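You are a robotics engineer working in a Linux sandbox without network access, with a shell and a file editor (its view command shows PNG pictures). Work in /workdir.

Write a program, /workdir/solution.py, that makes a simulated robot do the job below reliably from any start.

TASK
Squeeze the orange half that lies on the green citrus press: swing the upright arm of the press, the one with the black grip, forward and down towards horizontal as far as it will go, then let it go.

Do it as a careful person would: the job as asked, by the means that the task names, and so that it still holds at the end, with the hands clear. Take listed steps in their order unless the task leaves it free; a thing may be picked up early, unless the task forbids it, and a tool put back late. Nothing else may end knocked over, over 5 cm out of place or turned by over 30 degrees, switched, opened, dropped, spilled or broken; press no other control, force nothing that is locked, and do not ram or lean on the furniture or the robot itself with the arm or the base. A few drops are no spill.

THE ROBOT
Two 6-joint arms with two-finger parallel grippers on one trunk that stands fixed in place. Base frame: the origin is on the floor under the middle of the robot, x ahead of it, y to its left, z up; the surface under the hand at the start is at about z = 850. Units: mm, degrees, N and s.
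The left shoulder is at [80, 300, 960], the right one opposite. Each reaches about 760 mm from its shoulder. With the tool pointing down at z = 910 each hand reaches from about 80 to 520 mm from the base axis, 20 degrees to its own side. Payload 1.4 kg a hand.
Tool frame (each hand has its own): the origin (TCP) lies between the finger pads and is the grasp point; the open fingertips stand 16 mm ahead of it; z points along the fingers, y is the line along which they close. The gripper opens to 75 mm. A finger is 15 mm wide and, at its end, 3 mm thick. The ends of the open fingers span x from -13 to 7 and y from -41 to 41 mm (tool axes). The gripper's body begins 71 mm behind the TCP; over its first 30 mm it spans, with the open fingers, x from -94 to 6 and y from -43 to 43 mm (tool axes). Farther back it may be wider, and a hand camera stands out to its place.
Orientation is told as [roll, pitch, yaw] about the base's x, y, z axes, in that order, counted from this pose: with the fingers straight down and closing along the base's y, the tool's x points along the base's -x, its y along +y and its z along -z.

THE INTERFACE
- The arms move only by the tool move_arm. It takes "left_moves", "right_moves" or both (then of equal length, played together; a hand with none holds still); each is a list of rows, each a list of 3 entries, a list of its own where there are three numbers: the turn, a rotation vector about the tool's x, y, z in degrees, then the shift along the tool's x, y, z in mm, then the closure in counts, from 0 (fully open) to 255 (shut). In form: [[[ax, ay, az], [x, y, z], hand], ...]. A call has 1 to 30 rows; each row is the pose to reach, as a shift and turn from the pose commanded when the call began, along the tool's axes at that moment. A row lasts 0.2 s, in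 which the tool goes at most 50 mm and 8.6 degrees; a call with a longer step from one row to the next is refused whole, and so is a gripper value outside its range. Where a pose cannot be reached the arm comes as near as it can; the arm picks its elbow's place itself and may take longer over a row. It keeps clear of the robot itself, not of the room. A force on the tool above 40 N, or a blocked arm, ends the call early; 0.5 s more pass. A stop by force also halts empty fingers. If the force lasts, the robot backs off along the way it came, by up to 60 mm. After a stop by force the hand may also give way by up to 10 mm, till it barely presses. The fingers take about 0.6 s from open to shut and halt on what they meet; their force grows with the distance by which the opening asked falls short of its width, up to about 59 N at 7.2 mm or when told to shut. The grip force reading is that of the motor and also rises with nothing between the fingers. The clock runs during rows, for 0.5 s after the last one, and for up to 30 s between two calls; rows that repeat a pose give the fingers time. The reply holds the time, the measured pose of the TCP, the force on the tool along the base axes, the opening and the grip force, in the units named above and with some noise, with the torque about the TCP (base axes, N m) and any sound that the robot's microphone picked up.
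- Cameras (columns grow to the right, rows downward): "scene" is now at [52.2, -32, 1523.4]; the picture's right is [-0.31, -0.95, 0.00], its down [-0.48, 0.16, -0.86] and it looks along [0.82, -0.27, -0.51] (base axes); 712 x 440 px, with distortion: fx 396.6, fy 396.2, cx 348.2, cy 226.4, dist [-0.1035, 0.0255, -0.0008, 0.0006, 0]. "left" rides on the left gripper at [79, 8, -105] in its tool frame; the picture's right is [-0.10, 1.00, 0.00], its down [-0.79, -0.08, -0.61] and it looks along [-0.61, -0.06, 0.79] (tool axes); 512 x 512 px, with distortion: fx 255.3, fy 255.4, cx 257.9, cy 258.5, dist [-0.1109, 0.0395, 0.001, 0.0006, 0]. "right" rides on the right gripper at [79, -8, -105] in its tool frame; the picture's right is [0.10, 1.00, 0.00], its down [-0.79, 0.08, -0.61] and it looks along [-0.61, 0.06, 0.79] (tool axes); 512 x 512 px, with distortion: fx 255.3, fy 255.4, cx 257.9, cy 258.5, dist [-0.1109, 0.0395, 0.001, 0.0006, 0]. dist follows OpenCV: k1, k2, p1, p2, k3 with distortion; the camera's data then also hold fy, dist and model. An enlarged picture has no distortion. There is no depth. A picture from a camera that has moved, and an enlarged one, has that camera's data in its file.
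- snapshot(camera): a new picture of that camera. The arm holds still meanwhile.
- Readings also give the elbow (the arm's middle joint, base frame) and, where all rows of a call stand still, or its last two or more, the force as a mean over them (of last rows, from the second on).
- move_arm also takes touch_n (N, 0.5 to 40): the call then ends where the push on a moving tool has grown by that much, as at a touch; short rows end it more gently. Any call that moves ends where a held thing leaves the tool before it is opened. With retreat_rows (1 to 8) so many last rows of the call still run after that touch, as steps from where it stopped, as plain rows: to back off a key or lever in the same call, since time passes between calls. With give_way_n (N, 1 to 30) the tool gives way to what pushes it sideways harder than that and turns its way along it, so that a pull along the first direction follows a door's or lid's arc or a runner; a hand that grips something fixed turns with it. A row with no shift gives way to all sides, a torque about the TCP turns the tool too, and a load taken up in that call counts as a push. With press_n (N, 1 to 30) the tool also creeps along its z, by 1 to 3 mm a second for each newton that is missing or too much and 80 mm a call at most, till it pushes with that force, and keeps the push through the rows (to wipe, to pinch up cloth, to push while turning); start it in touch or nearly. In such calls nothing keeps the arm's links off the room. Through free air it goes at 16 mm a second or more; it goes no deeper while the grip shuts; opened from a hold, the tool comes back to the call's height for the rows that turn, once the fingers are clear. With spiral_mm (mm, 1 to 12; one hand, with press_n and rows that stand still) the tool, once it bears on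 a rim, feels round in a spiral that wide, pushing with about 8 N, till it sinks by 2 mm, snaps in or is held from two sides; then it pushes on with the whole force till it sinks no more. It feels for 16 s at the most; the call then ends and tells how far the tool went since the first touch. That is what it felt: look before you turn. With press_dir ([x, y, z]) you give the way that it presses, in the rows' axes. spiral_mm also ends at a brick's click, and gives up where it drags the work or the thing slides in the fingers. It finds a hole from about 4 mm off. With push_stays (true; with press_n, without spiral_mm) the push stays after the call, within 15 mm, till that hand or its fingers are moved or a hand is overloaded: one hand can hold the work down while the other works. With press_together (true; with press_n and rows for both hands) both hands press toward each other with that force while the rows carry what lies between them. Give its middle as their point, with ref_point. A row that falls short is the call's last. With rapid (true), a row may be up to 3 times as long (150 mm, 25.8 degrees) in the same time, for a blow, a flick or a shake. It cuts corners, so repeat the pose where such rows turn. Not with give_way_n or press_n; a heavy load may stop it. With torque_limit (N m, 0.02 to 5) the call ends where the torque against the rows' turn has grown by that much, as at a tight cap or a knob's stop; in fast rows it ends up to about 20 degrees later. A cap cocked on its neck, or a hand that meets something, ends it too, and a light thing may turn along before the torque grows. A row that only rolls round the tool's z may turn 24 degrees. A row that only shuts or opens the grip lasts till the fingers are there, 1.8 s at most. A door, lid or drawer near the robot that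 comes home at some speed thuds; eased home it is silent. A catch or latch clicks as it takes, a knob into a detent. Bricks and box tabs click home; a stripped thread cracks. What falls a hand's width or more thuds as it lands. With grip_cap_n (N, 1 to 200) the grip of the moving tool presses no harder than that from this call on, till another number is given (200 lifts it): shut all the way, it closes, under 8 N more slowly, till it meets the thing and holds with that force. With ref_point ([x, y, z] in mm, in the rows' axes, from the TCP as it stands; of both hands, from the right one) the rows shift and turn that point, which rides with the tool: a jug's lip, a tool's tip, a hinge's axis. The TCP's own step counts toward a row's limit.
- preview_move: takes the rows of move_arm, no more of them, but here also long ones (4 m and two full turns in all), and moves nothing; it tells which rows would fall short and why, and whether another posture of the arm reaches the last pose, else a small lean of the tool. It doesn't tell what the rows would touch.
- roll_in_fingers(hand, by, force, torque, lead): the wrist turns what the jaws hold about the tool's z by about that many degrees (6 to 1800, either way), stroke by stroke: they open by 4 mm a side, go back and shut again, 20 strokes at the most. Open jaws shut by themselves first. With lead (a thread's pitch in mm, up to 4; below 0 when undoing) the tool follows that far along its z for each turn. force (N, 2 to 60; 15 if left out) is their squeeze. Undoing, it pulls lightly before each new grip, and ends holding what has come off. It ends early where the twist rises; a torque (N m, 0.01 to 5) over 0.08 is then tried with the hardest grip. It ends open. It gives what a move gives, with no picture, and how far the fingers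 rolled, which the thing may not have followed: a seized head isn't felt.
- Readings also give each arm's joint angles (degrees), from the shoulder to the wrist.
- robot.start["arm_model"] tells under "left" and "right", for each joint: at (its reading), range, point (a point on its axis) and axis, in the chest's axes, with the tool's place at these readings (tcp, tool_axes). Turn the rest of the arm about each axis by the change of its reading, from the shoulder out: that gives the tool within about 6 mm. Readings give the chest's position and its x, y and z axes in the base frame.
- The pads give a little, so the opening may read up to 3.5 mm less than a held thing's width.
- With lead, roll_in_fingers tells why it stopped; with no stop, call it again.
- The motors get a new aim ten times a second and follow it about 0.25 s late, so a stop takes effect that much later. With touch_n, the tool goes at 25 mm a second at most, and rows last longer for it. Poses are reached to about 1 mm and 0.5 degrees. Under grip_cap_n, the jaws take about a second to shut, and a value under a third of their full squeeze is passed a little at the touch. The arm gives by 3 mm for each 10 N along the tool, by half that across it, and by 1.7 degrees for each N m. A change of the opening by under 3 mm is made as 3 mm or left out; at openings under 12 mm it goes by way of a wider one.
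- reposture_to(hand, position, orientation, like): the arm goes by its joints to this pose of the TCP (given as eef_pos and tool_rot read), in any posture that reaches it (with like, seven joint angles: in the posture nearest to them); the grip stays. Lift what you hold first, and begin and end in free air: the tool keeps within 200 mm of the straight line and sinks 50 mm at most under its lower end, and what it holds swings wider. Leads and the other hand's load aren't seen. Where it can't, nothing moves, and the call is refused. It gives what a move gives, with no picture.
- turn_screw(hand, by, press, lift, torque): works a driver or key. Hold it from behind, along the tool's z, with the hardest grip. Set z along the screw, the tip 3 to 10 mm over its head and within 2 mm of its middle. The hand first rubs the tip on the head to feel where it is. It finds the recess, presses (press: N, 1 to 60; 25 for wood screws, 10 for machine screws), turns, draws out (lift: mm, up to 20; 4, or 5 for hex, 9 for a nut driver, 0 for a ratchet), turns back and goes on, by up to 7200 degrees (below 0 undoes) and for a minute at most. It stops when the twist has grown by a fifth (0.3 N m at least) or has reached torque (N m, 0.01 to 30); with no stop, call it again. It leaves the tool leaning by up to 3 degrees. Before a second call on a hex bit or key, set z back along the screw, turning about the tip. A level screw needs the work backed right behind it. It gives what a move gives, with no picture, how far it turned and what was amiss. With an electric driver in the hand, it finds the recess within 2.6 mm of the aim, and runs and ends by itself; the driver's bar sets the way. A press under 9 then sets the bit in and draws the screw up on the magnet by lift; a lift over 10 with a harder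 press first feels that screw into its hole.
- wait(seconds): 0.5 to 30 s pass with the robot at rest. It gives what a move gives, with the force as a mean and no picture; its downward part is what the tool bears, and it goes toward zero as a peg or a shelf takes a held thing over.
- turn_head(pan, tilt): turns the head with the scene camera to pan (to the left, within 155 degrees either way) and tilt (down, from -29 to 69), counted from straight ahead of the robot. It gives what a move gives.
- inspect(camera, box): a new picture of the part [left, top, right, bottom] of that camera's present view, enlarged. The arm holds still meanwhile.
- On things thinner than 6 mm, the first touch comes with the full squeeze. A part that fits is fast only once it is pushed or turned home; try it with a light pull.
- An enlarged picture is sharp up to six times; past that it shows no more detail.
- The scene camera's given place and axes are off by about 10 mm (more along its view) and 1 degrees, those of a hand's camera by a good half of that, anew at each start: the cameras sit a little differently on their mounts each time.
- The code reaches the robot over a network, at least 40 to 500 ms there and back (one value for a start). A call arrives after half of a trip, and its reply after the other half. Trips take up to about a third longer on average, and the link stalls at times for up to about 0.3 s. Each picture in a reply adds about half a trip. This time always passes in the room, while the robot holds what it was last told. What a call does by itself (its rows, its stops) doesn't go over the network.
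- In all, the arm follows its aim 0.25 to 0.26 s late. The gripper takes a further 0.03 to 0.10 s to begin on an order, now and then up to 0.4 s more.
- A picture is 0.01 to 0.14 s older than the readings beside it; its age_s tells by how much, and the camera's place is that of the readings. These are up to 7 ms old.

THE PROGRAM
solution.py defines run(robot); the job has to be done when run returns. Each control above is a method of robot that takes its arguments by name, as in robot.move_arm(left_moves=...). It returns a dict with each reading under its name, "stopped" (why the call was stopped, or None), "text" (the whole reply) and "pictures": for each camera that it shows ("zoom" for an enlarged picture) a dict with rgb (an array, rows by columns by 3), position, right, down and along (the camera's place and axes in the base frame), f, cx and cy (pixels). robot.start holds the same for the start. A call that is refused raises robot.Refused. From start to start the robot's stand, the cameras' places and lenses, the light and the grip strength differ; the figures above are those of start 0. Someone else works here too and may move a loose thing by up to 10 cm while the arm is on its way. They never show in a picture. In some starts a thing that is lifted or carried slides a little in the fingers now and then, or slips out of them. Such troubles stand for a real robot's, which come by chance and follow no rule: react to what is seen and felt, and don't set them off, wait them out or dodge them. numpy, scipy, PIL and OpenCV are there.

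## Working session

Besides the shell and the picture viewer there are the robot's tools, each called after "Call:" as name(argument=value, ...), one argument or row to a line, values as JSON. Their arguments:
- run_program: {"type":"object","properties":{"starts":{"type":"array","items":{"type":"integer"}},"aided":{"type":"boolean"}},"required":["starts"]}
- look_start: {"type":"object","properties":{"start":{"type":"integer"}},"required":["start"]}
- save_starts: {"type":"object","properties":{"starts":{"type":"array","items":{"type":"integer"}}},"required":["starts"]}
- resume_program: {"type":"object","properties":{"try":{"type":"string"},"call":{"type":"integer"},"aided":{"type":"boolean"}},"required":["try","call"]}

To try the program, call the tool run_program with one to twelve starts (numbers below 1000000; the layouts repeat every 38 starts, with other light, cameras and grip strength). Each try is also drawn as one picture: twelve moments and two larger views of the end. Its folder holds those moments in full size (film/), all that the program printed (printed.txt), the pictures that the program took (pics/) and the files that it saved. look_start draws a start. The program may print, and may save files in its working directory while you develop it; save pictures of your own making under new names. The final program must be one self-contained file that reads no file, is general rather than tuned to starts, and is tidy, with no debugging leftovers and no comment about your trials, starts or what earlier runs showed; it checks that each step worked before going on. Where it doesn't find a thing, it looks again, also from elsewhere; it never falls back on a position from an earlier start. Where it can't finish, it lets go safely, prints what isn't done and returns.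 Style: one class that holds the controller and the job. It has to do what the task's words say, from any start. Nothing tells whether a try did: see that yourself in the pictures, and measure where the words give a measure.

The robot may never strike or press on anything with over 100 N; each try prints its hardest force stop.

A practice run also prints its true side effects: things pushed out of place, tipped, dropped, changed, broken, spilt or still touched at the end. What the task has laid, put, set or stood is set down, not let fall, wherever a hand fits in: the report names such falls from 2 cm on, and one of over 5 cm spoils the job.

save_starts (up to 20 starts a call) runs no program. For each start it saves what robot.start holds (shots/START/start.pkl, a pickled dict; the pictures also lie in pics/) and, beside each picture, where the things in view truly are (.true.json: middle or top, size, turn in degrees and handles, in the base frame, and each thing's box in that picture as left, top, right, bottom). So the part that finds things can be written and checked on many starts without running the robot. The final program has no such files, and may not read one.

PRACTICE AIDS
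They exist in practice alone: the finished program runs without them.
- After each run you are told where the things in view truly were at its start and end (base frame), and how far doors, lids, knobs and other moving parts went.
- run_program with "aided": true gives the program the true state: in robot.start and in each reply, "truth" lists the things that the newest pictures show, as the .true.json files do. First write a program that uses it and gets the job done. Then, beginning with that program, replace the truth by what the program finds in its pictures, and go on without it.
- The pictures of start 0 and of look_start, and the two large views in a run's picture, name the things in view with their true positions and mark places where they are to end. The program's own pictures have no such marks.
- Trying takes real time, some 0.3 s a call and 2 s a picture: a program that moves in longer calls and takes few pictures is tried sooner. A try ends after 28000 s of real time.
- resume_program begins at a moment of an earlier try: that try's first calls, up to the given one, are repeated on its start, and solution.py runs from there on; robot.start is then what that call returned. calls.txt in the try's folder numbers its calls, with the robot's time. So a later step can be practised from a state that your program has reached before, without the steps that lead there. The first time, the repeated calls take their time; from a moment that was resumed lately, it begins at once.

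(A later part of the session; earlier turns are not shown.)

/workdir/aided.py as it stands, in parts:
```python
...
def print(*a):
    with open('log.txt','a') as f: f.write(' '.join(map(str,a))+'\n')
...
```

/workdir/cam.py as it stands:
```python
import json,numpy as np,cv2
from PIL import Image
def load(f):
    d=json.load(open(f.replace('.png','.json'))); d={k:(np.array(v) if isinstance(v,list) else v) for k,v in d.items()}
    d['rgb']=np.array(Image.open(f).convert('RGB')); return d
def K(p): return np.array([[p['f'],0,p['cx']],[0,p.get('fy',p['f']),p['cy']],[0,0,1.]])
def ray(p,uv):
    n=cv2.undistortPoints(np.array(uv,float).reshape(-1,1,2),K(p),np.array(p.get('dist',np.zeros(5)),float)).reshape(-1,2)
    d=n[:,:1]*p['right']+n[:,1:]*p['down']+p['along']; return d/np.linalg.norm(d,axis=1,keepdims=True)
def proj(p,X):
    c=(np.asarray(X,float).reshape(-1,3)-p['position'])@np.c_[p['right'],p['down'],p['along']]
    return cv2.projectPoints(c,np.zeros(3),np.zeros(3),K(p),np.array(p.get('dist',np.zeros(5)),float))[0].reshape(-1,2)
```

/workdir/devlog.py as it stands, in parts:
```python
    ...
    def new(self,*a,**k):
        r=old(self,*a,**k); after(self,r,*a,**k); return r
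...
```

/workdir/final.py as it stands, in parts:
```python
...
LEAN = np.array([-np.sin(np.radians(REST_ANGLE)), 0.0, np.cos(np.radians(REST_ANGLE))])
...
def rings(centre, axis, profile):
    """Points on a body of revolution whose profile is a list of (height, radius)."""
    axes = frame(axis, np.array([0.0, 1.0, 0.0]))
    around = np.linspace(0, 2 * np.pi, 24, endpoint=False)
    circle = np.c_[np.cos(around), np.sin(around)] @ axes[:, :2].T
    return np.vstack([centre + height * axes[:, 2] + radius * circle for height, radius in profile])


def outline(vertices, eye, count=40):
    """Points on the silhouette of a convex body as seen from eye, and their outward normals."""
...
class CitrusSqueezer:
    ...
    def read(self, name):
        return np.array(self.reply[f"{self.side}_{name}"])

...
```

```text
truly, at the start (base frame, mm): citrus press lever middle [566.0, -15.0, 1215.0], turned to -0.0 degrees (shut 0.0, open 71.0); orange half middle [380.0, -330.0, 868.0], turned 180.0 degrees; orange half middle [400.0, -220.0, 868.0], turned 180.0 degrees; lettuce leaf middle [400.0, -450.0, 867.0], turned 180.0 degrees; lettuce leaf middle [400.0, -540.0, 867.0], turned -180.0 degrees; filter carafe middle [558.0, 270.0, 915.0], turned 180.0 degrees; spinner basket middle [580.0, -320.0, 900.0], turned to 0.0 degrees (shut 0.0, open 360.0); salad spinner middle [591.0, -320.0, 917.0], turned -90.0 degrees; top sideboard drawer middle [486.0, -250.0, 667.0], slid to 0.0 (shut 0.0, open 368.0); spinner lid middle [577.0, -320.0, 989.0], turned to -0.0 degrees (shut 0.0, open 100.0); soda carafe middle [520.0, 490.0, 960.0], turned -180.0 degrees; water filter funnel middle [580.0, 270.0, 1015.0], turned 180.0 degrees; salad spinner crank middle [580.0,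 -357.0, 1016.0], turned to 0.0 degrees (shut 0.0, open 360.0); juice glass middle [513.0, -15.0, 908.0], turned -180.0 degrees; orange half middle [513.0, -15.0, 1018.0], turned -180.0 degrees; citrus press middle [543.0, -15.0, 957.0], turned -90.0 degrees
truly, at the end (base frame, mm): citrus press lever middle [566.0, -15.0, 1215.0], turned to -0.0 degrees (shut 0.0, open 71.0); filter carafe middle [558.0, 270.0, 915.0], turned 180.0 degrees; orange half middle [513.0, -15.0, 1018.0], turned 180.0 degrees; soda carafe middle [520.0, 490.0, 960.0], turned -180.0 degrees; water filter funnel middle [580.0, 270.0, 1015.0], turned 180.0 degrees; spinner lid middle [577.0, -320.0, 989.0], turned to -0.0 degrees (shut 0.0, open 100.0); salad spinner crank middle [580.0, -357.0, 1016.0], turned to 0.0 degrees (shut 0.0, open 360.0); toy lobster buoy middle [778.0, -148.0, 1092.0], turned -83.0 degrees; toy lobster buoy middle [776.0, -20.0, 1092.0], turned -104.0 degrees; pine cone middle [777.0, -288.0, 1062.0], turned -90.0 degrees; juice glass middle [513.0, -15.0, 908.0], turned 180.0 degrees; citrus press middle [543.0, -15.0, 957.0], turned -90.0 degrees; soda maker head middle [527.0, 490.0, 1135.0], slid to 0.4 (shut 0.0, open 50.0); salad spinner middle [591.0, -320.0, 917.0], turned -90.0 degrees; soda maker middle [570.0, 490.0, 1030.0], turned -90.0 degrees; spinner basket middle [580.0, -320.0, 900.0], turned to 0.0 degrees (shut 0.0, open 360.0)
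truly, parts that move: citrus press lever turns from 0 (shut) to 71 (open) degrees: -0 at the start, -0 to 69.6 on the way, -0 at the end; spinner basket turns from 0 (shut) to 360 (open) degrees: 0 at the start, 0 to 0 on the way, 0 at the end; top sideboard drawer slides from 0 (shut) to 368 (open) mm: 0 at the start, 0 to 0 on the way, 0 at the end; spinner lid turns from 0 (shut) to 100 (open) degrees: -0 at the start, -0 to -0 on the way, -0 at the end; salad spinner crank turns from 0 (shut) to 360 (open) degrees: 0 at the start, 0 to 0 on the way, 0 at the end; soda maker head slides from 0 (shut) to 50 (open) mm: 0.4 at the start, 0.4 to 0.4 on the way, 0.4 at the end; left sideboard door turns from 0 (shut) to 108 (open) degrees: 0 at the start, 0 to 0 on the way, 0 at the end
Done: the lever was swung down to its stop and let go; juice is in the glass.

start 108: the program ran to its end; ended at 94 s after 39 calls; force stops 0; side effects: none; picture: runs/009_start108/film.png
truly, at the start (base frame, mm): citrus press lever middle [616.0, -65.0, 1215.0], turned to -0.0 degrees (shut 0.0, open 71.0); orange half middle [450.0, -270.0, 868.0], turned 180.0 degrees; orange half middle [430.0, -380.0, 868.0], turned 180.0 degrees; lettuce leaf middle [450.0, -500.0, 867.0], turned 180.0 degrees; soda carafe middle [570.0, 440.0, 960.0], turned -180.0 degrees; filter carafe middle [608.0, 220.0, 915.0], turned 180.0 degrees; spinner basket middle [630.0, -370.0, 900.0], turned to 0.0 degrees (shut 0.0, open 360.0); salad spinner middle [641.0, -370.0, 917.0], turned -90.0 degrees; top sideboard drawer middle [536.0, -300.0, 667.0], slid to 0.0 (shut 0.0, open 368.0); spinner lid middle [627.0, -370.0, 989.0], turned to -0.0 degrees (shut 0.0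, open 100.0); water filter funnel middle [630.0, 220.0, 1015.0], turned 180.0 degrees; juice glass middle [563.0, -65.0, 908.0], turned -180.0 degrees; salad spinner crank middle [630.0, -407.0, 1016.0], turned to 0.0 degrees (shut 0.0, open 360.0); lettuce leaf middle [450.0, -590.0, 867.0], turned -180.0 degrees; orange half middle [563.0, -65.0, 1018.0], turned -180.0 degrees; citrus press middle [593.0, -65.0, 957.0], turned -90.0 degrees
truly, at the end (base frame, mm): citrus press lever middle [616.0, -65.0, 1215.0], turned to -0.0 degrees (shut 0.0, open 71.0); soda carafe middle [570.0, 440.0, 960.0], turned -180.0 degrees; filter carafe middle [608.0, 220.0, 915.0], turned 180.0 degrees; water filter funnel middle [630.0, 220.0, 1015.0], turned 180.0 degrees; orange half middle [563.0, -65.0, 1018.0], turned 180.0 degrees; spinner lid middle [627.0, -370.0, 989.0], turned to -0.0 degrees (shut 0.0, open 100.0); salad spinner crank middle [630.0, -407.0, 1016.0], turned to 0.0 degrees (shut 0.0, open 360.0); soda maker head middle [577.0, 440.0, 1135.0], slid to 0.4 (shut 0.0, open 50.0); soda maker middle [620.0, 440.0, 1030.0], turned -90.0 degrees; toy lobster buoy middle [828.0, -198.0, 1092.0], turned -83.0 degrees; toy lobster buoy middle [826.0, -70.0, 1092.0], turned -104.0 degrees; pine cone middle [827.0, -338.0, 1062.0], turned -90.0 degrees; juice glass middle [563.0, -65.0, 908.0], turned 180.0 degrees; citrus press middle [593.0, -65.0, 957.0], turned -90.0 degrees; salad spinner middle [641.0, -370.0, 917.0], turned -90.0 degrees; spinner basket middle [630.0, -370.0, 900.0], turned to 0.0 degrees (shut 0.0, open 360.0)
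truly, parts that move: citrus press lever turns from 0 (shut) to 71 (open) degrees: -0 at the start, -0 to 69.6 on the way, -0 at the end; spinner basket turns from 0 (shut) to 360 (open) degrees: 0 at the start, 0 to 0 on the way, 0 at the end; top sideboard drawer slides from 0 (shut) to 368 (open) mm: 0 at the start, 0 to 0 on the way, 0 at the end; spinner lid turns from 0 (shut) to 100 (open) degrees: -0 at the start, -0 to -0 on the way, -0 at the end; salad spinner crank turns from 0 (shut) to 360 (open) degrees: 0 at the start, 0 to 0 on the way, 0 at the end; soda maker head slides from 0 (shut) to 50 (open) mm: 0.4 at the start, 0.4 to 0.4 on the way, 0.4 at the end; left sideboard door turns from 0 (shut) to 108 (open) degrees: 0 at the start, 0 to 0 on the way, 0 at the end
Done: the lever was swung down to its stop and let go; juice is in the glass.

start 109: the program ran to its end; ended at 74 s after 38 calls; force stops 0; side effects: none; picture: runs/009_start109/film.png
truly, at the start (base frame, mm): citrus press lever middle [566.0, -15.0, 1215.0], turned to -0.0 degrees (shut 0.0, open 71.0); orange half middle [380.0, -330.0, 868.0], turned 180.0 degrees; orange half middle [400.0, -220.0, 868.0], turned 180.0 degrees; lettuce leaf middle [400.0, -450.0, 867.0], turned 180.0 degrees; lettuce leaf middle [400.0, -540.0, 867.0], turned -180.0 degrees; filter carafe middle [558.0, 270.0, 915.0], turned 180.0 degrees; spinner basket middle [580.0, -320.0, 900.0], turned to 0.0 degrees (shut 0.0, open 360.0); salad spinner middle [591.0, -320.0, 917.0], turned -90.0 degrees; top sideboard drawer middle [486.0, -250.0, 667.0], slid to 0.0 (shut 0.0, open 368.0); spinner lid middle [577.0, -320.0, 989.0], turned to -0.0 degrees (shut 0.0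, open 100.0); soda carafe middle [520.0, 490.0, 960.0], turned -180.0 degrees; water filter funnel middle [580.0, 270.0, 1015.0], turned 180.0 degrees; salad spinner crank middle [580.0, -357.0, 1016.0], turned to 0.0 degrees (shut 0.0, open 360.0); juice glass middle [513.0, -15.0, 908.0], turned -180.0 degrees; orange half middle [513.0, -15.0, 1018.0], turned -180.0 degrees; soda maker head middle [527.0, 490.0, 1135.0], slid to 0.4 (shut 0.0, open 50.0)
truly, at the end (base frame, mm): citrus press lever middle [566.0, -15.0, 1215.0], turned to -0.0 degrees (shut 0.0, open 71.0); filter carafe middle [558.0, 270.0, 915.0], turned 180.0 degrees; orange half middle [513.0, -15.0, 1018.0], turned -180.0 degrees; soda carafe middle [520.0, 490.0, 960.0], turned -180.0 degrees; water filter funnel middle [580.0, 270.0, 1015.0], turned 180.0 degrees; spinner lid middle [577.0, -320.0, 989.0], turned to -0.0 degrees (shut 0.0, open 100.0); salad spinner crank middle [580.0, -357.0, 1016.0], turned to 0.0 degrees (shut 0.0, open 360.0); toy lobster buoy middle [778.0, -148.0, 1092.0], turned -83.0 degrees; pine cone middle [777.0, -288.0, 1062.0], turned -90.0 degrees; toy lobster buoy middle [776.0, -20.0, 1092.0], turned -104.0 degrees; juice glass middle [513.0, -15.0, 908.0], turned -180.0 degrees; citrus press middle [543.0, -15.0, 957.0], turned -90.0 degrees; soda maker head middle [527.0, 490.0, 1135.0], slid to 0.4 (shut 0.0, open 50.0); salad spinner middle [591.0, -320.0, 917.0], turned -90.0 degrees; spinner basket middle [580.0, -320.0, 900.0], turned to 0.0 degrees (shut 0.0, open 360.0); soda maker middle [570.0, 490.0, 1030.0], turned -90.0 degrees
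truly, parts that move: citrus press lever turns from 0 (shut) to 71 (open) degrees: -0 at the start, -0 to 69.6 on the way, -0 at the end; spinner basket turns from 0 (shut) to 360 (open) degrees: 0 at the start, 0 to 0 on the way, 0 at the end; top sideboard drawer slides from 0 (shut) to 368 (open) mm: 0 at the start, 0 to 0 on the way, 0 at the end; spinner lid turns from 0 (shut) to 100 (open) degrees: -0 at the start, -0 to -0 on the way, -0 at the end; salad spinner crank turns from 0 (shut) to 360 (open) degrees: 0 at the start, 0 to 0 on the way, 0 at the end; soda maker head slides from 0 (shut) to 50 (open) mm: 0.4 at the start, 0.4 to 0.4 on the way, 0.4 at the end; left sideboard door turns from 0 (shut) to 108 (open) degrees: 0 at the start, 0 to 0 on the way, 0 at the end
Done: the lever was swung down to its stop and let go; juice is in the glass.

start 110: the program ran to its end; ended at 76 s after 40 calls; force stops 0; side effects: none; picture: runs/009_start110/film.png
truly, at the start (base frame, mm): citrus press lever middle [616.0, -65.0, 1215.0], turned to -0.0 degrees (shut 0.0, open 71.0); orange half middle [450.0, -270.0, 868.0], turned 180.0 degrees; orange half middle [430.0, -380.0, 868.0], turned 180.0 degrees; lettuce leaf middle [450.0, -500.0, 867.0], turned 180.0 degrees; soda carafe middle [570.0, 440.0, 960.0], turned -180.0 degrees; filter carafe middle [608.0, 220.0, 915.0], turned 180.0 degrees; spinner basket middle [630.0, -370.0, 900.0], turned to 0.0 degrees (shut 0.0, open 360.0); salad spinner middle [641.0, -370.0, 917.0], turned -90.0 degrees; spinner lid middle [627.0, -370.0, 989.0], turned to -0.0 degrees (shut 0.0, open 100.0); top sideboard drawer middle [536.0, -300.0, 667.0], slid to 0.0 (shut 0.0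, open 368.0); water filter funnel middle [630.0, 220.0, 1015.0], turned 180.0 degrees; salad spinner crank middle [630.0, -407.0, 1016.0], turned to 0.0 degrees (shut 0.0, open 360.0); juice glass middle [563.0, -65.0, 908.0], turned -180.0 degrees; lettuce leaf middle [450.0, -590.0, 867.0], turned -180.0 degrees; orange half middle [563.0, -65.0, 1018.0], turned -180.0 degrees; citrus press middle [593.0, -65.0, 957.0], turned -90.0 degrees
truly, at the end (base frame, mm): citrus press lever middle [616.0, -65.0, 1215.0], turned to -0.0 degrees (shut 0.0, open 71.0); soda carafe middle [570.0, 440.0, 960.0], turned -180.0 degrees; filter carafe middle [608.0, 220.0, 915.0], turned 180.0 degrees; water filter funnel middle [630.0, 220.0, 1015.0], turned 180.0 degrees; orange half middle [563.0, -65.0, 1018.0], turned -180.0 degrees; spinner lid middle [627.0, -370.0, 989.0], turned to -0.0 degrees (shut 0.0, open 100.0); salad spinner crank middle [630.0, -407.0, 1016.0], turned to 0.0 degrees (shut 0.0, open 360.0); toy lobster buoy middle [828.0, -198.0, 1092.0], turned -83.0 degrees; soda maker head middle [577.0, 440.0, 1135.0], slid to 0.4 (shut 0.0, open 50.0); soda maker middle [620.0, 440.0, 1030.0], turned -90.0 degrees; toy lobster buoy middle [826.0, -70.0, 1092.0], turned -104.0 degrees; pine cone middle [827.0, -338.0, 1062.0], turned -90.0 degrees; citrus press middle [593.0, -65.0, 957.0], turned -90.0 degrees; juice glass middle [563.0, -65.0, 908.0], turned -180.0 degrees; salad spinner middle [641.0, -370.0, 917.0], turned -90.0 degrees; spinner basket middle [630.0, -370.0, 900.0], turned to 0.0 degrees (shut 0.0, open 360.0)
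truly, parts that move: citrus press lever turns from 0 (shut) to 71 (open) degrees: -0 at the start, -0 to 69.7 on the way, -0 at the end; spinner basket turns from 0 (shut) to 360 (open) degrees: 0 at the start, 0 to 0 on the way, 0 at the end; spinner lid turns from 0 (shut) to 100 (open) degrees: -0 at the start, -0 to -0 on the way, -0 at the end; top sideboard drawer slides from 0 (shut) to 368 (open) mm: 0 at the start, 0 to 0 on the way, 0 at the end; salad spinner crank turns from 0 (shut) to 360 (open) degrees: 0 at the start, 0 to 0 on the way, 0 at the end; soda maker head slides from 0 (shut) to 50 (open) mm: 0.4 at the start, 0.4 to 0.4 on the way, 0.4 at the end; left sideboard door turns from 0 (shut) to 108 (open) degrees: 0 at the start, 0 to 0 on the way, 0 at the end
Done: the lever was swung down to its stop and let go; juice is in the glass.

start 111: the program ran to its end; ended at 73 s after 37 calls; force stops 0; side effects: none; picture: runs/009_start111/film.png
truly, at the start (base frame, mm): citrus press lever middle [616.0, -65.0, 1215.0], turned to -0.0 degrees (shut 0.0, open 71.0); orange half middle [450.0, -270.0, 868.0], turned 180.0 degrees; orange half middle [430.0, -380.0, 868.0], turned 180.0 degrees; lettuce leaf middle [450.0, -500.0, 867.0], turned 180.0 degrees; soda carafe middle [570.0, 440.0, 960.0], turned -180.0 degrees; filter carafe middle [608.0, 220.0, 915.0], turned 180.0 degrees; spinner basket middle [630.0, -370.0, 900.0], turned to 0.0 degrees (shut 0.0, open 360.0); salad spinner middle [641.0, -370.0, 917.0], turned -90.0 degrees; top sideboard drawer middle [536.0, -300.0, 667.0], slid to 0.0 (shut 0.0, open 368.0); spinner lid middle [627.0, -370.0, 989.0], turned to -0.0 degrees (shut 0.0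, open 100.0); water filter funnel middle [630.0, 220.0, 1015.0], turned 180.0 degrees; salad spinner crank middle [630.0, -407.0, 1016.0], turned to 0.0 degrees (shut 0.0, open 360.0); juice glass middle [563.0, -65.0, 908.0], turned -180.0 degrees; lettuce leaf middle [450.0, -590.0, 867.0], turned -180.0 degrees; orange half middle [563.0, -65.0, 1018.0], turned -180.0 degrees; citrus press middle [593.0, -65.0, 957.0], turned -90.0 degrees
truly, at the end (base frame, mm): citrus press lever middle [613.0, -65.0, 1215.0], turned to -0.0 degrees (shut 0.0, open 71.0); soda carafe middle [570.0, 440.0, 960.0], turned -180.0 degrees; filter carafe middle [608.0, 220.0, 915.0], turned 180.0 degrees; water filter funnel middle [630.0, 220.0, 1015.0], turned 180.0 degrees; orange half middle [561.0, -66.0, 1018.0], turned -179.0 degrees; spinner lid middle [627.0, -370.0, 989.0], turned to -0.0 degrees (shut 0.0, open 100.0); salad spinner crank middle [630.0, -407.0, 1016.0], turned to 0.0 degrees (shut 0.0, open 360.0); soda maker head middle [577.0, 440.0, 1135.0], slid to 0.4 (shut 0.0, open 50.0); soda maker middle [620.0, 440.0, 1030.0], turned -90.0 degrees; toy lobster buoy middle [828.0, -198.0, 1092.0], turned -83.0 degrees; toy lobster buoy middle [826.0, -70.0, 1092.0], turned -104.0 degrees; pine cone middle [827.0, -338.0, 1062.0], turned -90.0 degrees; juice glass middle [560.0, -66.0, 908.0], turned -179.0 degrees; citrus press middle [590.0, -66.0, 957.0], turned -89.0 degrees; salad spinner middle [641.0, -370.0, 917.0], turned -90.0 degrees; spinner basket middle [630.0, -370.0, 900.0], turned to 0.0 degrees (shut 0.0, open 360.0)
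truly, parts that move: citrus press lever turns from 0 (shut) to 71 (open) degrees: -0 at the start, -0 to 69.6 on the way, -0 at the end; spinner basket turns from 0 (shut) to 360 (open) degrees: 0 at the start, 0 to 0 on the way, 0 at the end; top sideboard drawer slides from 0 (shut) to 368 (open) mm: 0 at the start, 0 to 0 on the way, 0 at the end; spinner lid turns from 0 (shut) to 100 (open) degrees: -0 at the start, -0 to -0 on the way, -0 at the end; salad spinner crank turns from 0 (shut) to 360 (open) degrees: 0 at the start, 0 to 0 on the way, 0 at the end; soda maker head slides from 0 (shut) to 50 (open) mm: 0.4 at the start, 0.4 to 0.4 on the way, 0.4 at the end; left sideboard door turns from 0 (shut) to 108 (open) degrees: 0 at the start, 0 to 0 on the way, 0 at the end
Done: the lever was swung down to its stop and let go; juice is in the glass.

start 112: the program ran to its end; ended at 85 s after 39 calls; force stops 0; side effects: none; picture: runs/009_start112/film.png
truly, at the start (base frame, mm): citrus press lever middle [616.0, -65.0, 1215.0], turned to -0.0 degrees (shut 0.0, open 71.0); orange half middle [450.0, -270.0, 868.0], turned 180.0 degrees; orange half middle [430.0, -380.0, 868.0], turned 180.0 degrees; lettuce leaf middle [450.0, -500.0, 867.0], turned 180.0 degrees; soda carafe middle [570.0, 440.0, 960.0], turned -180.0 degrees; filter carafe middle [608.0, 220.0, 915.0], turned 180.0 degrees; spinner basket middle [630.0, -370.0, 900.0], turned to 0.0 degrees (shut 0.0, open 360.0); salad spinner middle [641.0, -370.0, 917.0], turned -90.0 degrees; top sideboard drawer middle [536.0, -300.0, 667.0], slid to 0.0 (shut 0.0, open 368.0); spinner lid middle [627.0, -370.0, 989.0], turned to -0.0 degrees (shut 0.0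, open 100.0); water filter funnel middle [630.0, 220.0, 1015.0], turned 180.0 degrees; salad spinner crank middle [630.0, -407.0, 1016.0], turned to 0.0 degrees (shut 0.0, open 360.0); juice glass middle [563.0, -65.0, 908.0], turned -180.0 degrees; orange half middle [563.0, -65.0, 1018.0], turned -180.0 degrees; citrus press middle [593.0, -65.0, 957.0], turned -90.0 degrees; soda maker head middle [577.0, 440.0, 1135.0], slid to 0.4 (shut 0.0, open 50.0)
truly, at the end (base frame, mm): citrus press lever middle [616.0, -65.0, 1215.0], turned to -0.0 degrees (shut 0.0, open 71.0); soda carafe middle [570.0, 440.0, 960.0], turned -180.0 degrees; filter carafe middle [608.0, 220.0, 915.0], turned 180.0 degrees; water filter funnel middle [630.0, 220.0, 1015.0], turned 180.0 degrees; orange half middle [563.0, -65.0, 1018.0], turned 180.0 degrees; spinner lid middle [627.0, -370.0, 989.0], turned to -0.0 degrees (shut 0.0, open 100.0); salad spinner crank middle [630.0, -407.0, 1016.0], turned to 0.0 degrees (shut 0.0, open 360.0); soda maker head middle [577.0, 440.0, 1135.0], slid to 0.4 (shut 0.0, open 50.0); soda maker middle [620.0, 440.0, 1030.0], turned -90.0 degrees; toy lobster buoy middle [828.0, -198.0, 1092.0], turned -83.0 degrees; toy lobster buoy middle [826.0, -70.0, 1092.0], turned -104.0 degrees; juice glass middle [563.0, -65.0, 908.0], turned 180.0 degrees; citrus press middle [593.0, -65.0, 957.0], turned -90.0 degrees; pine cone middle [827.0, -338.0, 1062.0], turned -90.0 degrees; salad spinner middle [641.0, -370.0, 917.0], turned -90.0 degrees; spinner basket middle [630.0, -370.0, 900.0], turned to 0.0 degrees (shut 0.0, open 360.0)
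truly, parts that move: citrus press lever turns from 0 (shut) to 71 (open) degrees: -0 at the start, -0 to 69.6 on the way, -0 at the end; spinner basket turns from 0 (shut) to 360 (open) degrees: 0 at the start, 0 to 0 on the way, 0 at the end; top sideboard drawer slides from 0 (shut) to 368 (open) mm: 0 at the start, 0 to 0 on the way, 0 at the end; spinner lid turns from 0 (shut) to 100 (open) degrees: -0 at the start, -0 to -0 on the way, -0 at the end; salad spinner crank turns from 0 (shut) to 360 (open) degrees: 0 at the start, 0 to 0 on the way, 0 at the end; soda maker head slides from 0 (shut) to 50 (open) mm: 0.4 at the start, 0.4 to 0.4 on the way, 0.4 at the end; left sideboard door turns from 0 (shut) to 108 (open) degrees: 0 at the start, 0 to 0 on the way, 0 at the end
Done: the lever was swung down to its stop and let go; juice is in the glass.

start 113: the program ran to its end; ended at 77 s after 37 calls; force stops 0; side effects: none; picture: runs/009_start113/film.png
truly, at the start (base frame, mm): citrus press lever middle [616.0, -65.0, 1215.0], turned to -0.0 degrees (shut 0.0, open 71.0); orange half middle [450.0, -270.0, 868.0], turned 180.0 degrees; orange half middle [430.0, -380.0, 868.0], turned 180.0 degrees; lettuce leaf middle [450.0, -500.0, 867.0], turned 180.0 degrees; soda carafe middle [570.0, 440.0, 960.0], turned -180.0 degrees; filter carafe middle [608.0, 220.0, 915.0], turned 180.0 degrees; spinner basket middle [630.0, -370.0, 900.0], turned to 0.0 degrees (shut 0.0, open 360.0); salad spinner middle [641.0, -370.0, 917.0], turned -90.0 degrees; top sideboard drawer middle [536.0, -300.0, 667.0], slid to 0.0 (shut 0.0, open 368.0); spinner lid middle [627.0, -370.0, 989.0], turned to -0.0 degrees (shut 0.0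, open 100.0); water filter funnel middle [630.0, 220.0, 1015.0], turned 180.0 degrees; salad spinner crank middle [630.0, -407.0, 1016.0], turned to 0.0 degrees (shut 0.0, open 360.0); juice glass middle [563.0, -65.0, 908.0], turned -180.0 degrees; orange half middle [563.0, -65.0, 1018.0], turned -180.0 degrees; citrus press middle [593.0, -65.0, 957.0], turned -90.0 degrees; soda maker head middle [577.0, 440.0, 1135.0], slid to 0.4 (shut 0.0, open 50.0)
truly, at the end (base frame, mm): citrus press lever middle [616.0, -65.0, 1215.0], turned to -0.0 degrees (shut 0.0, open 71.0); soda carafe middle [570.0, 440.0, 960.0], turned -180.0 degrees; filter carafe middle [608.0, 220.0, 915.0], turned 180.0 degrees; water filter funnel middle [630.0, 220.0, 1015.0], turned 180.0 degrees; orange half middle [563.0, -65.0, 1018.0], turned 180.0 degrees; spinner lid middle [627.0, -370.0, 989.0], turned to -0.0 degrees (shut 0.0, open 100.0); salad spinner crank middle [630.0, -407.0, 1016.0], turned to 0.0 degrees (shut 0.0, open 360.0); soda maker head middle [577.0, 440.0, 1135.0], slid to 0.4 (shut 0.0, open 50.0); soda maker middle [620.0, 440.0, 1030.0], turned -90.0 degrees; toy lobster buoy middle [828.0, -198.0, 1092.0], turned -83.0 degrees; toy lobster buoy middle [826.0, -70.0, 1092.0], turned -104.0 degrees; juice glass middle [563.0, -65.0, 908.0], turned 180.0 degrees; pine cone middle [827.0, -338.0, 1062.0], turned -90.0 degrees; citrus press middle [593.0, -65.0, 957.0], turned -90.0 degrees; salad spinner middle [641.0, -370.0, 917.0], turned -90.0 degrees; spinner basket middle [630.0, -370.0, 900.0], turned to 0.0 degrees (shut 0.0, open 360.0)
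truly, parts that move: citrus press lever turns from 0 (shut) to 71 (open) degrees: -0 at the start, -0 to 69.6 on the way, -0 at the end; spinner basket turns from 0 (shut) to 360 (open) degrees: 0 at the start, 0 to 0 on the way, 0 at the end; top sideboard drawer slides from 0 (shut) to 368 (open) mm: 0 at the start, 0 to 0 on the way, 0 at the end; spinner lid turns from 0 (shut) to 100 (open) degrees: -0 at the start, -0 to -0 on the way, -0 at the end; salad spinner crank turns from 0 (shut) to 360 (open) degrees: 0 at the start, 0 to 0 on the way, 0 at the end; soda maker head slides from 0 (shut) to 50 (open) mm: 0.4 at the start, 0.4 to 0.4 on the way, 0.4 at the end; left sideboard door turns from 0 (shut) to 108 (open) degrees: 0 at the start, 0 to 0 on the way, 0 at the end
Done: the lever was swung down to its stop and let go; juice is in the glass.

start 114: the program ran to its end; ended at 77 s after 39 calls; force stops 0; side effects: none; picture: runs/009_start114/film.png
truly, at the start (base frame, mm): citrus press lever middle [566.0, -65.0, 1215.0], turned to -0.0 degrees (shut 0.0, open 71.0); orange half middle [400.0, -270.0, 868.0], turned 180.0 degrees; orange half middle [380.0, -380.0, 868.0], turned 180.0 degrees; filter carafe middle [558.0, 220.0, 915.0], turned 180.0 degrees; soda carafe middle [520.0, 440.0, 960.0], turned -180.0 degrees; lettuce leaf middle [400.0, -500.0, 867.0], turned 180.0 degrees; water filter funnel middle [580.0, 220.0, 1015.0], turned 180.0 degrees; top sideboard drawer middle [486.0, -300.0, 667.0], slid to 0.0 (shut 0.0, open 368.0); spinner basket middle [580.0, -370.0, 900.0], turned to 0.0 degrees (shut 0.0, open 360.0); salad spinner middle [591.0, -370.0, 917.0], turned -90.0 degrees; spinner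 lid middle [577.0, -370.0, 989.0], turned to -0.0 degrees (shut 0.0, open 100.0); soda maker middle [570.0, 440.0, 1030.0], turned -90.0 degrees; juice glass middle [513.0, -65.0, 908.0], turned -180.0 degrees; soda maker head middle [527.0, 440.0, 1135.0], slid to 0.4 (shut 0.0, open 50.0); salad spinner crank middle [580.0, -407.0, 1016.0], turned to 0.0 degrees (shut 0.0, open 360.0); orange half middle [513.0, -65.0, 1018.0], turned -180.0 degrees
truly, at the end (base frame, mm): citrus press lever middle [566.0, -65.0, 1215.0], turned to -0.0 degrees (shut 0.0, open 71.0); filter carafe middle [558.0, 220.0, 915.0], turned 180.0 degrees; soda carafe middle [520.0, 440.0, 960.0], turned -180.0 degrees; water filter funnel middle [580.0, 220.0, 1015.0], turned 180.0 degrees; orange half middle [513.0, -65.0, 1018.0], turned 180.0 degrees; soda maker middle [570.0, 440.0, 1030.0], turned -90.0 degrees; soda maker head middle [527.0, 440.0, 1135.0], slid to 0.4 (shut 0.0, open 50.0); spinner lid middle [577.0, -370.0, 989.0], turned to -0.0 degrees (shut 0.0, open 100.0); salad spinner crank middle [580.0, -407.0, 1016.0], turned to 0.0 degrees (shut 0.0, open 360.0); toy lobster buoy middle [778.0, -198.0, 1092.0], turned -83.0 degrees; toy lobster buoy middle [776.0, -70.0, 1092.0], turned -104.0 degrees; pine cone middle [777.0, -338.0, 1062.0], turned -90.0 degrees; juice glass middle [513.0, -65.0, 908.0], turned 180.0 degrees; citrus press middle [543.0, -65.0, 957.0], turned -90.0 degrees; salad spinner middle [591.0, -370.0, 917.0], turned -90.0 degrees; spinner basket middle [580.0, -370.0, 900.0], turned to 0.0 degrees (shut 0.0, open 360.0)
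truly, parts that move: citrus press lever turns from 0 (shut) to 71 (open) degrees: -0 at the start, -0 to 69.6 on the way, -0 at the end; top sideboard drawer slides from 0 (shut) to 368 (open) mm: 0 at the start, 0 to 0 on the way, 0 at the end; spinner basket turns from 0 (shut) to 360 (open) degrees: 0 at the start, 0 to 0 on the way, 0 at the end; spinner lid turns from 0 (shut) to 100 (open) degrees: -0 at the start, -0 to -0 on the way, -0 at the end; soda maker head slides from 0 (shut) to 50 (open) mm: 0.4 at the start, 0.4 to 0.4 on the way, 0.4 at the end; salad spinner crank turns from 0 (shut) to 360 (open) degrees: 0 at the start, 0 to 0 on the way, 0 at the end; left sideboard door turns from 0 (shut) to 108 (open) degrees: 0 at the start, 0 to 0 on the way, 0 at the end; soda maker gas button slides from 0 (shut) to 3 (open) mm: -0 at the start, -0 to -0 on the way, -0 at the end
Done: the lever was swung down to its stop and let go; juice is in the glass.

start 115: the program ran to its end; ended at 77 s after 40 calls; force stops 0; side effects: none; picture: runs/009_start115/film.png
truly, at the start (base frame, mm): citrus press lever middle [616.0, 35.0, 1215.0], turned to -0.0 degrees (shut 0.0, open 71.0); orange half middle [430.0, -280.0, 868.0], turned 180.0 degrees; lettuce leaf middle [450.0, -400.0, 867.0], turned 180.0 degrees; orange half middle [450.0, -170.0, 868.0], turned 180.0 degrees; filter carafe middle [608.0, 320.0, 915.0], turned 180.0 degrees; lettuce leaf middle [450.0, -490.0, 867.0], turned -180.0 degrees; water filter funnel middle [630.0, 320.0, 1015.0], turned 180.0 degrees; soda carafe middle [570.0, 540.0, 960.0], turned -180.0 degrees; juice glass middle [563.0, 35.0, 908.0], turned -180.0 degrees; spinner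 basket middle [630.0, -270.0, 900.0], turned to 0.0 degrees (shut 0.0, open 360.0); top sideboard drawer middle [536.0, -200.0, 667.0], slid to 0.0 (shut 0.0, open 368.0); orange half middle [563.0, 35.0, 1018.0], turned -180.0 degrees; salad spinner middle [641.0, -270.0, 917.0], turned -90.0 degrees; spinner lid middle [627.0, -270.0, 989.0], turned to -0.0 degrees (shut 0.0, open 100.0); citrus press middle [593.0, 35.0, 957.0], turned -90.0 degrees; salad spinner crank middle [630.0, -307.0, 1016.0], turned to 0.0 degrees (shut 0.0, open 360.0)
truly, at the end (base frame, mm): citrus press lever middle [616.0, 35.0, 1215.0], turned to -0.0 degrees (shut 0.0, open 71.0); orange half middle [430.0, -280.0, 868.0], turned 180.0 degrees; lettuce leaf middle [450.0, -400.0, 867.0], turned 180.0 degrees; orange half middle [450.0, -170.0, 868.0], turned 180.0 degrees; lettuce leaf middle [450.0, -490.0, 867.0], turned -180.0 degrees; orange half middle [563.0, 35.0, 1018.0], turned 180.0 degrees; water filter funnel middle [630.0, 320.0, 1015.0], turned 180.0 degrees; spinner basket middle [630.0, -270.0, 900.0], turned to 0.0 degrees (shut 0.0, open 360.0); top sideboard drawer middle [536.0, -200.0, 667.0], slid to 0.0 (shut 0.0, open 368.0); salad spinner middle [641.0, -270.0, 917.0], turned -90.0 degrees; spinner lid middle [627.0, -270.0, 989.0], turned to -0.0 degrees (shut 0.0, open 100.0); salad spinner crank middle [630.0, -307.0, 1016.0], turned to 0.0 degrees (shut 0.0, open 360.0); toy lobster buoy middle [826.0, 30.0, 1092.0], turned -104.0 degrees; juice glass middle [563.0, 35.0, 908.0], turned 180.0 degrees; citrus press middle [593.0, 35.0, 957.0], turned -90.0 degrees; soda maker head middle [577.0, 540.0, 1135.0], slid to 0.4 (shut 0.0, open 50.0)
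truly, parts that move: citrus press lever turns from 0 (shut) to 71 (open) degrees: -0 at the start, -0 to 69.6 on the way, -0 at the end; spinner basket turns from 0 (shut) to 360 (open) degrees: 0 at the start, 0 to 0 on the way, 0 at the end; top sideboard drawer slides from 0 (shut) to 368 (open) mm: 0 at the start, 0 to 0 on the way, 0 at the end; spinner lid turns from 0 (shut) to 100 (open) degrees: -0 at the start, -0 to -0 on the way, -0 at the end; salad spinner crank turns from 0 (shut) to 360 (open) degrees: 0 at the start, 0 to 0 on the way, 0 at the end; soda maker head slides from 0 (shut) to 50 (open) mm: 0.4 at the start, 0.4 to 0.4 on the way, 0.4 at the end; slow cooker heat dial turns from 210 (shut) to 0 (open) degrees: 210 at the start, 210 to 210 on the way, 210 at the end
Done: the lever was swung down to its stop and let go; juice is in the glass.
```

```bash
cd /workdir && cat > summ2.py <<'E'
import sys,glob,re,numpy as np
for d in sorted(glob.glob(f'runs/{sys.argv[1]}_*')):
    L=open(d+'/log.txt').read().split('\n')
    g=[np.array(re.findall(r'\[([^\]]*)\]',l)[-1].split(),float).min() for l in L if 'fit grip' in l]
    p=[np.array(re.findall(r'\[([^\]]*)\]',l)[-1].split(),float) for l in L if 'fit press' in l]
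    sw=[dict((k,float(v)) for k,v in re.findall(r'(\w+)=(-?[\d.]+)',l)) for l in L if l.startswith('swing')]
    k=int(np.argmax([s['a'] for s in sw])); th=[i for i,l in enumerate(L) if 'thud' in l]
    at=re.search(r'push=([\d.]+)',L[th[0]+1])[1] if th else None
    it=[l.split('in tool')[1] for l in L if l.startswith('grip')]
    print(d[5:],'grip',np.round(g,2),'press',np.min(p,0),it[0],it[-1],'push',at,'end',sw[k]['a'],'F',sw[k]['Ft'],'lead',sw[k]['lead'],'F0',sw[0]['Ft'],'w',max(s['w'] for s in sw),[l[7:90] for l in L if l.startswith('  move') and 'thud' not in l])
E
python3 summ2.py 009; cat runs/009_start111/log.txt | head -30
```

```text
009_start104 grip [0.96 0.99 0.98] press [0.63 0.83 0.86 0.79]  [  9.   7. 119.]  [ -0.   1. -11.] push 9.8 end 90.4 F 18.7 lead 126.0 F0 12.0 w 27.2 []
009_start105 grip [0.95 0.97 0.98] press [0.74 0.88 0.98 0.97]  [ -4.  -1. 118.]  [  3.  -6. -12.] push 7.2 end 89.7 F 16.8 lead 102.0 F0 8.4 w 27.7 []
009_start106 grip [0.94 0.97 0.97] press [0.75 0.84 0.98 0.97]  [-4. 23. 93.]  [  4.  -1. -11.] push 7.8 end 90.2 F 18.6 lead 102.0 F0 10.5 w 29.8 ['None ["right hand out of reach, approached as far as the arm can: row 1 (row 1: the']
009_start107 grip [0.96 0.94 0.99] press [0.68 0.84 0.99 0.99]  [ -1. -10. 114.]  [  1.  -3. -13.] push 10.1 end 94.2 F 22.4 lead 165.0 F0 12.9 w 31.1 ['None ["right hand out of reach, approached as far as the arm can: row 1 (row 1: the']
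009_start108 grip [0.9  0.91 0.97] press [0.6  0.72 0.86 0.87]  [-26.  18. 117.]  [ 2. -1. -9.] push 12.1 end 93.7 F 20.9 lead 138.0 F0 12.5 w 28.2 []
009_start109 grip [0.79 0.82 0.9 ] press [0.73 0.93 0.9  0.89]  [-22.  14.  86.]  [  4.  -4. -10.] push 12.4 end 91.8 F 21.3 lead 144.0 F0 9.3 w 28.3 []
009_start110 grip [0.9  0.92 0.99] press [0.69 0.8  0.98 0.99]  [-23. -15.  99.]  [ 2.  1. -9.] push 15.3 end 94.3 F 25.8 lead 159.0 F0 12.5 w 26.7 []
009_start111 grip [0.97 0.94 0.94] press [0.71 0.83 0.97 0.98]  [ 12.  -5. 107.]  [ -1.   5. -11.] push 9.9 end 89.9 F 18.4 lead 120.0 F0 13.3 w 27.3 []
009_start112 grip [0.94 0.94 0.94] press [0.58 0.64 0.78 0.87]  [ -1.  -5. 132.]  [-3. -1. -9.] push 5.4 end 92.5 F 17.0 lead 104.0 F0 10.1 w 30.0 []
009_start113 grip [0.94 0.94 0.69] press [0.64 0.77 0.89 0.94]  [  4.   5. 111.]  [-11.  -2.  -2.] push 7.3 end 92.8 F 18.2 lead 117.0 F0 10.0 w 28.6 ["None ['right hand out of reach, approached as far as the arm can: row 1 (row 1: the"]
009_start114 grip [0.92 0.86 0.96] press [0.66 0.87 0.94 0.98]  [  8. -11. 127.]  [ -0.  -1. -11.] push 8.0 end 94.0 F 20.0 lead 120.0 F0 10.7 w 30.5 []
009_start115 grip [0.96 0.99 0.99] press [0.72 0.89 0.98 0.99]  [-30.  15. 128.]  [  4.   0. -13.] push 9.9 end 94.7 F 20.2 lead 142.0 F0 9.4 w 28.5 []
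 fit press_edges [ 681.  -61. 1082.] [ 0.5  0.  -0.6] [0.71 0.83 0.97 0.98]
 fit press_edges [ 681.  -61. 1082.] [ 0.5 -0.  -0.5] [0.71 0.85 0.97 0.98]
 fit press_edges [ 681.  -61. 1082.] [ 0.5  0.  -0.6] [0.72 0.84 0.97 0.98]
 fit grip_edges [ 607.  -64. 1281.] [ 0.1  0.2 -0.6] [0.98 0.98 0.97]
grip True [ 683.  -65. 1074.] in tool [ 12.  -5. 107.]
 fit grip_edges [ 608.  -68. 1279.] [-0.7  0.  -0.9] [0.94 1.   0.97]
grip True [ 683.  -69. 1072.] in tool [ 4. -2. 41.]
 fit grip_edges [ 604.  -66. 1278.] [ 0.5  0.6 -0.4] [1.   0.99 0.94]
grip True [ 679.  -67. 1071.] in tool [ -1.   5. -11.]
shut True 26.5 19.62602816956402
swing True goal=29.6 a=27.3 push=2.4 Ft=13.3 Fu=-3.4 Fy=5.1 w=26.5 du=-12 dy=-0 lead=15
swing True goal=37.3 a=35.8 push=3.8 Ft=11.9 Fu=-4.9 Fy=5.0 w=26.5 du=-13 dy=1 lead=19
swing True goal=45.8 a=44.8 push=4.5 Ft=12.0 Fu=-6.7 Fy=4.9 w=26.5 du=-13 dy=1 lead=25
swing True goal=54.8 a=54.3 push=4.7 Ft=11.4 Fu=-10.0 Fy=5.1 w=26.5 du=-14 dy=1 lead=33
swing True goal=64.3 a=63.7 push=5.1 Ft=10.7 Fu=-12.5 Fy=6.8 w=26.9 du=-15 dy=-0 lead=40
swing True goal=73.7 a=72.5 push=5.6 Ft=9.0 Fu=-13.9 Fy=8.2 w=26.9 du=-16 dy=-1 lead=50
swing True goal=82.5 a=79.8 push=6.7 Ft=10.0 Fu=-12.5 Fy=7.5 w=26.9 du=-14 dy=-3 lead=63
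swing True goal=84.8 a=82.0 push=7.9 Ft=10.5 Fu=-11.8 Fy=7.2 w=26.9 du=-14 dy=-4 lead=74
swing True goal=87.0 a=84.3 push=9.0 Ft=10.1 Fu=-11.7 Fy=6.8 w=26.9 du=-14 dy=-4 lead=85
  move None ['heard: thud']
swing True goal=89.3 a=87.2 push=9.9 Ft=10.3 Fu=-10.4 Fy=5.5 w=26.9 du=-15 dy=-4 lead=94
swing True goal=92.2 a=88.9 push=11.2 Ft=14.5 Fu=-6.9 Fy=4.2 w=27.3 du=-14 dy=-4 lead=105
swing True goal=93.9 a=89.9 push=12.9 Ft=18.4 Fu=-4.8 Fy=3.8 w=27.3 du=-14 dy=-5 lead=120
swing True goal=76.9 a=78.1 push=9.3 Ft=8.1 Fu=-8.7 Fy=3.7 w=26.9 du=-12 dy=-3 lead=84
swing True goal=65.1 a=66.4 push=8.7 Ft=6.9 Fu=-4.0 Fy=1.9 w=26.9 du=-11 dy=-2 lead=71
swing True goal=53.4 a=54.8 push=7.9 Ft=5.9 Fu=-1.8 Fy=0.3 w=26.5 du=-10 dy=-0 lead=56
swing True goal=41.8 a=43.0 push=6.9 Ft=1.5 Fu=-0.9 Fy=-0.4 w=26.5 du=-9 dy=0 lead=40
swing True goal=30.0 a=31.2 push=5.7 Ft=-1.8 Fu=-2.5 Fy=-1.2 w=26.5 du=-8 dy=2 lead=27
swing True goal=20.0 a=21.0 push=4.5 Ft=-6.8 Fu=-4.0 Fy=-2.3 w=26.5 du=-8 dy=3 lead=21
 fit press_edges [ 678.  -61. 1082.] [ 0.5  0.1 -0.1] [0.71 0.84 0.97 0.98]
```

```bash
cd /workdir && cat > tg.py <<'E'
import sys,glob,re,numpy as np,cv2
from PIL import Image,ImageDraw
from final import *
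from cam import load,proj
ds=sys.argv[1:]
M=Image.new('RGB',(400*len(ds),400*3))
for k,d in enumerate(ds):
    L=[l for l in open(f'runs/{d}/log.txt') if 'fit grip' in l]
    fs=sorted(f for f in glob.glob(f'runs/{d}/pics/*.png') if 'scene' not in f and '000_' not in f)
    for j,(f,l) in enumerate(list(zip(fs,L))[:3]):
        P,rv,sc=[np.array(x.split(),float) for x in re.findall(r'\[([^\]]*)\]',l)]
        p=load(f); im=p['rgb'].copy()
        pts,_=outline(rings(P,Rotation.from_rotvec(rv,degrees=True).apply(LEAN),[(-40,14),(40,14)]),p['position'],50)
        uv=proj(p,pts)
        for u in uv: cv2.circle(im,tuple(np.round(u).astype(int)),1,(0,255,0),-1)
        c=uv.mean(0).astype(int)
        im=Image.fromarray(im).crop((c[0]-150,c[1]-150,c[0]+150,c[1]+150)).resize((400,400)); ImageDraw.Draw(im).text((3,3),d+str(sc),fill=(255,0,255),font_size=16)
        M.paste(im,(400*k,400*j))
M.save('v.png')
E
python3 tg.py 009_start113 009_start109 009_start111 009_start114; cat runs/009_start111/calls.txt | head -22
```

```text
1 1.2 s turn_head
2 1.4 s snapshot
3 5.5 s move_arm
4 8.5 s move_arm
5 8.7 s snapshot
6 14.3 s move_arm
7 14.4 s snapshot
8 18.8 s move_arm
9 18.9 s snapshot
10 21.4 s move_arm
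11 21.6 s snapshot
12 23.9 s move_arm
13 24.0 s snapshot
14 25.4 s move_arm
15 29.5 s move_arm
16 31.6 s move_arm
17 33.6 s move_arm
18 35.7 s move_arm
19 37.9 s move_arm
20 40.0 s move_arm
21 42.1 s move_arm
22 44.2 s move_arm
```

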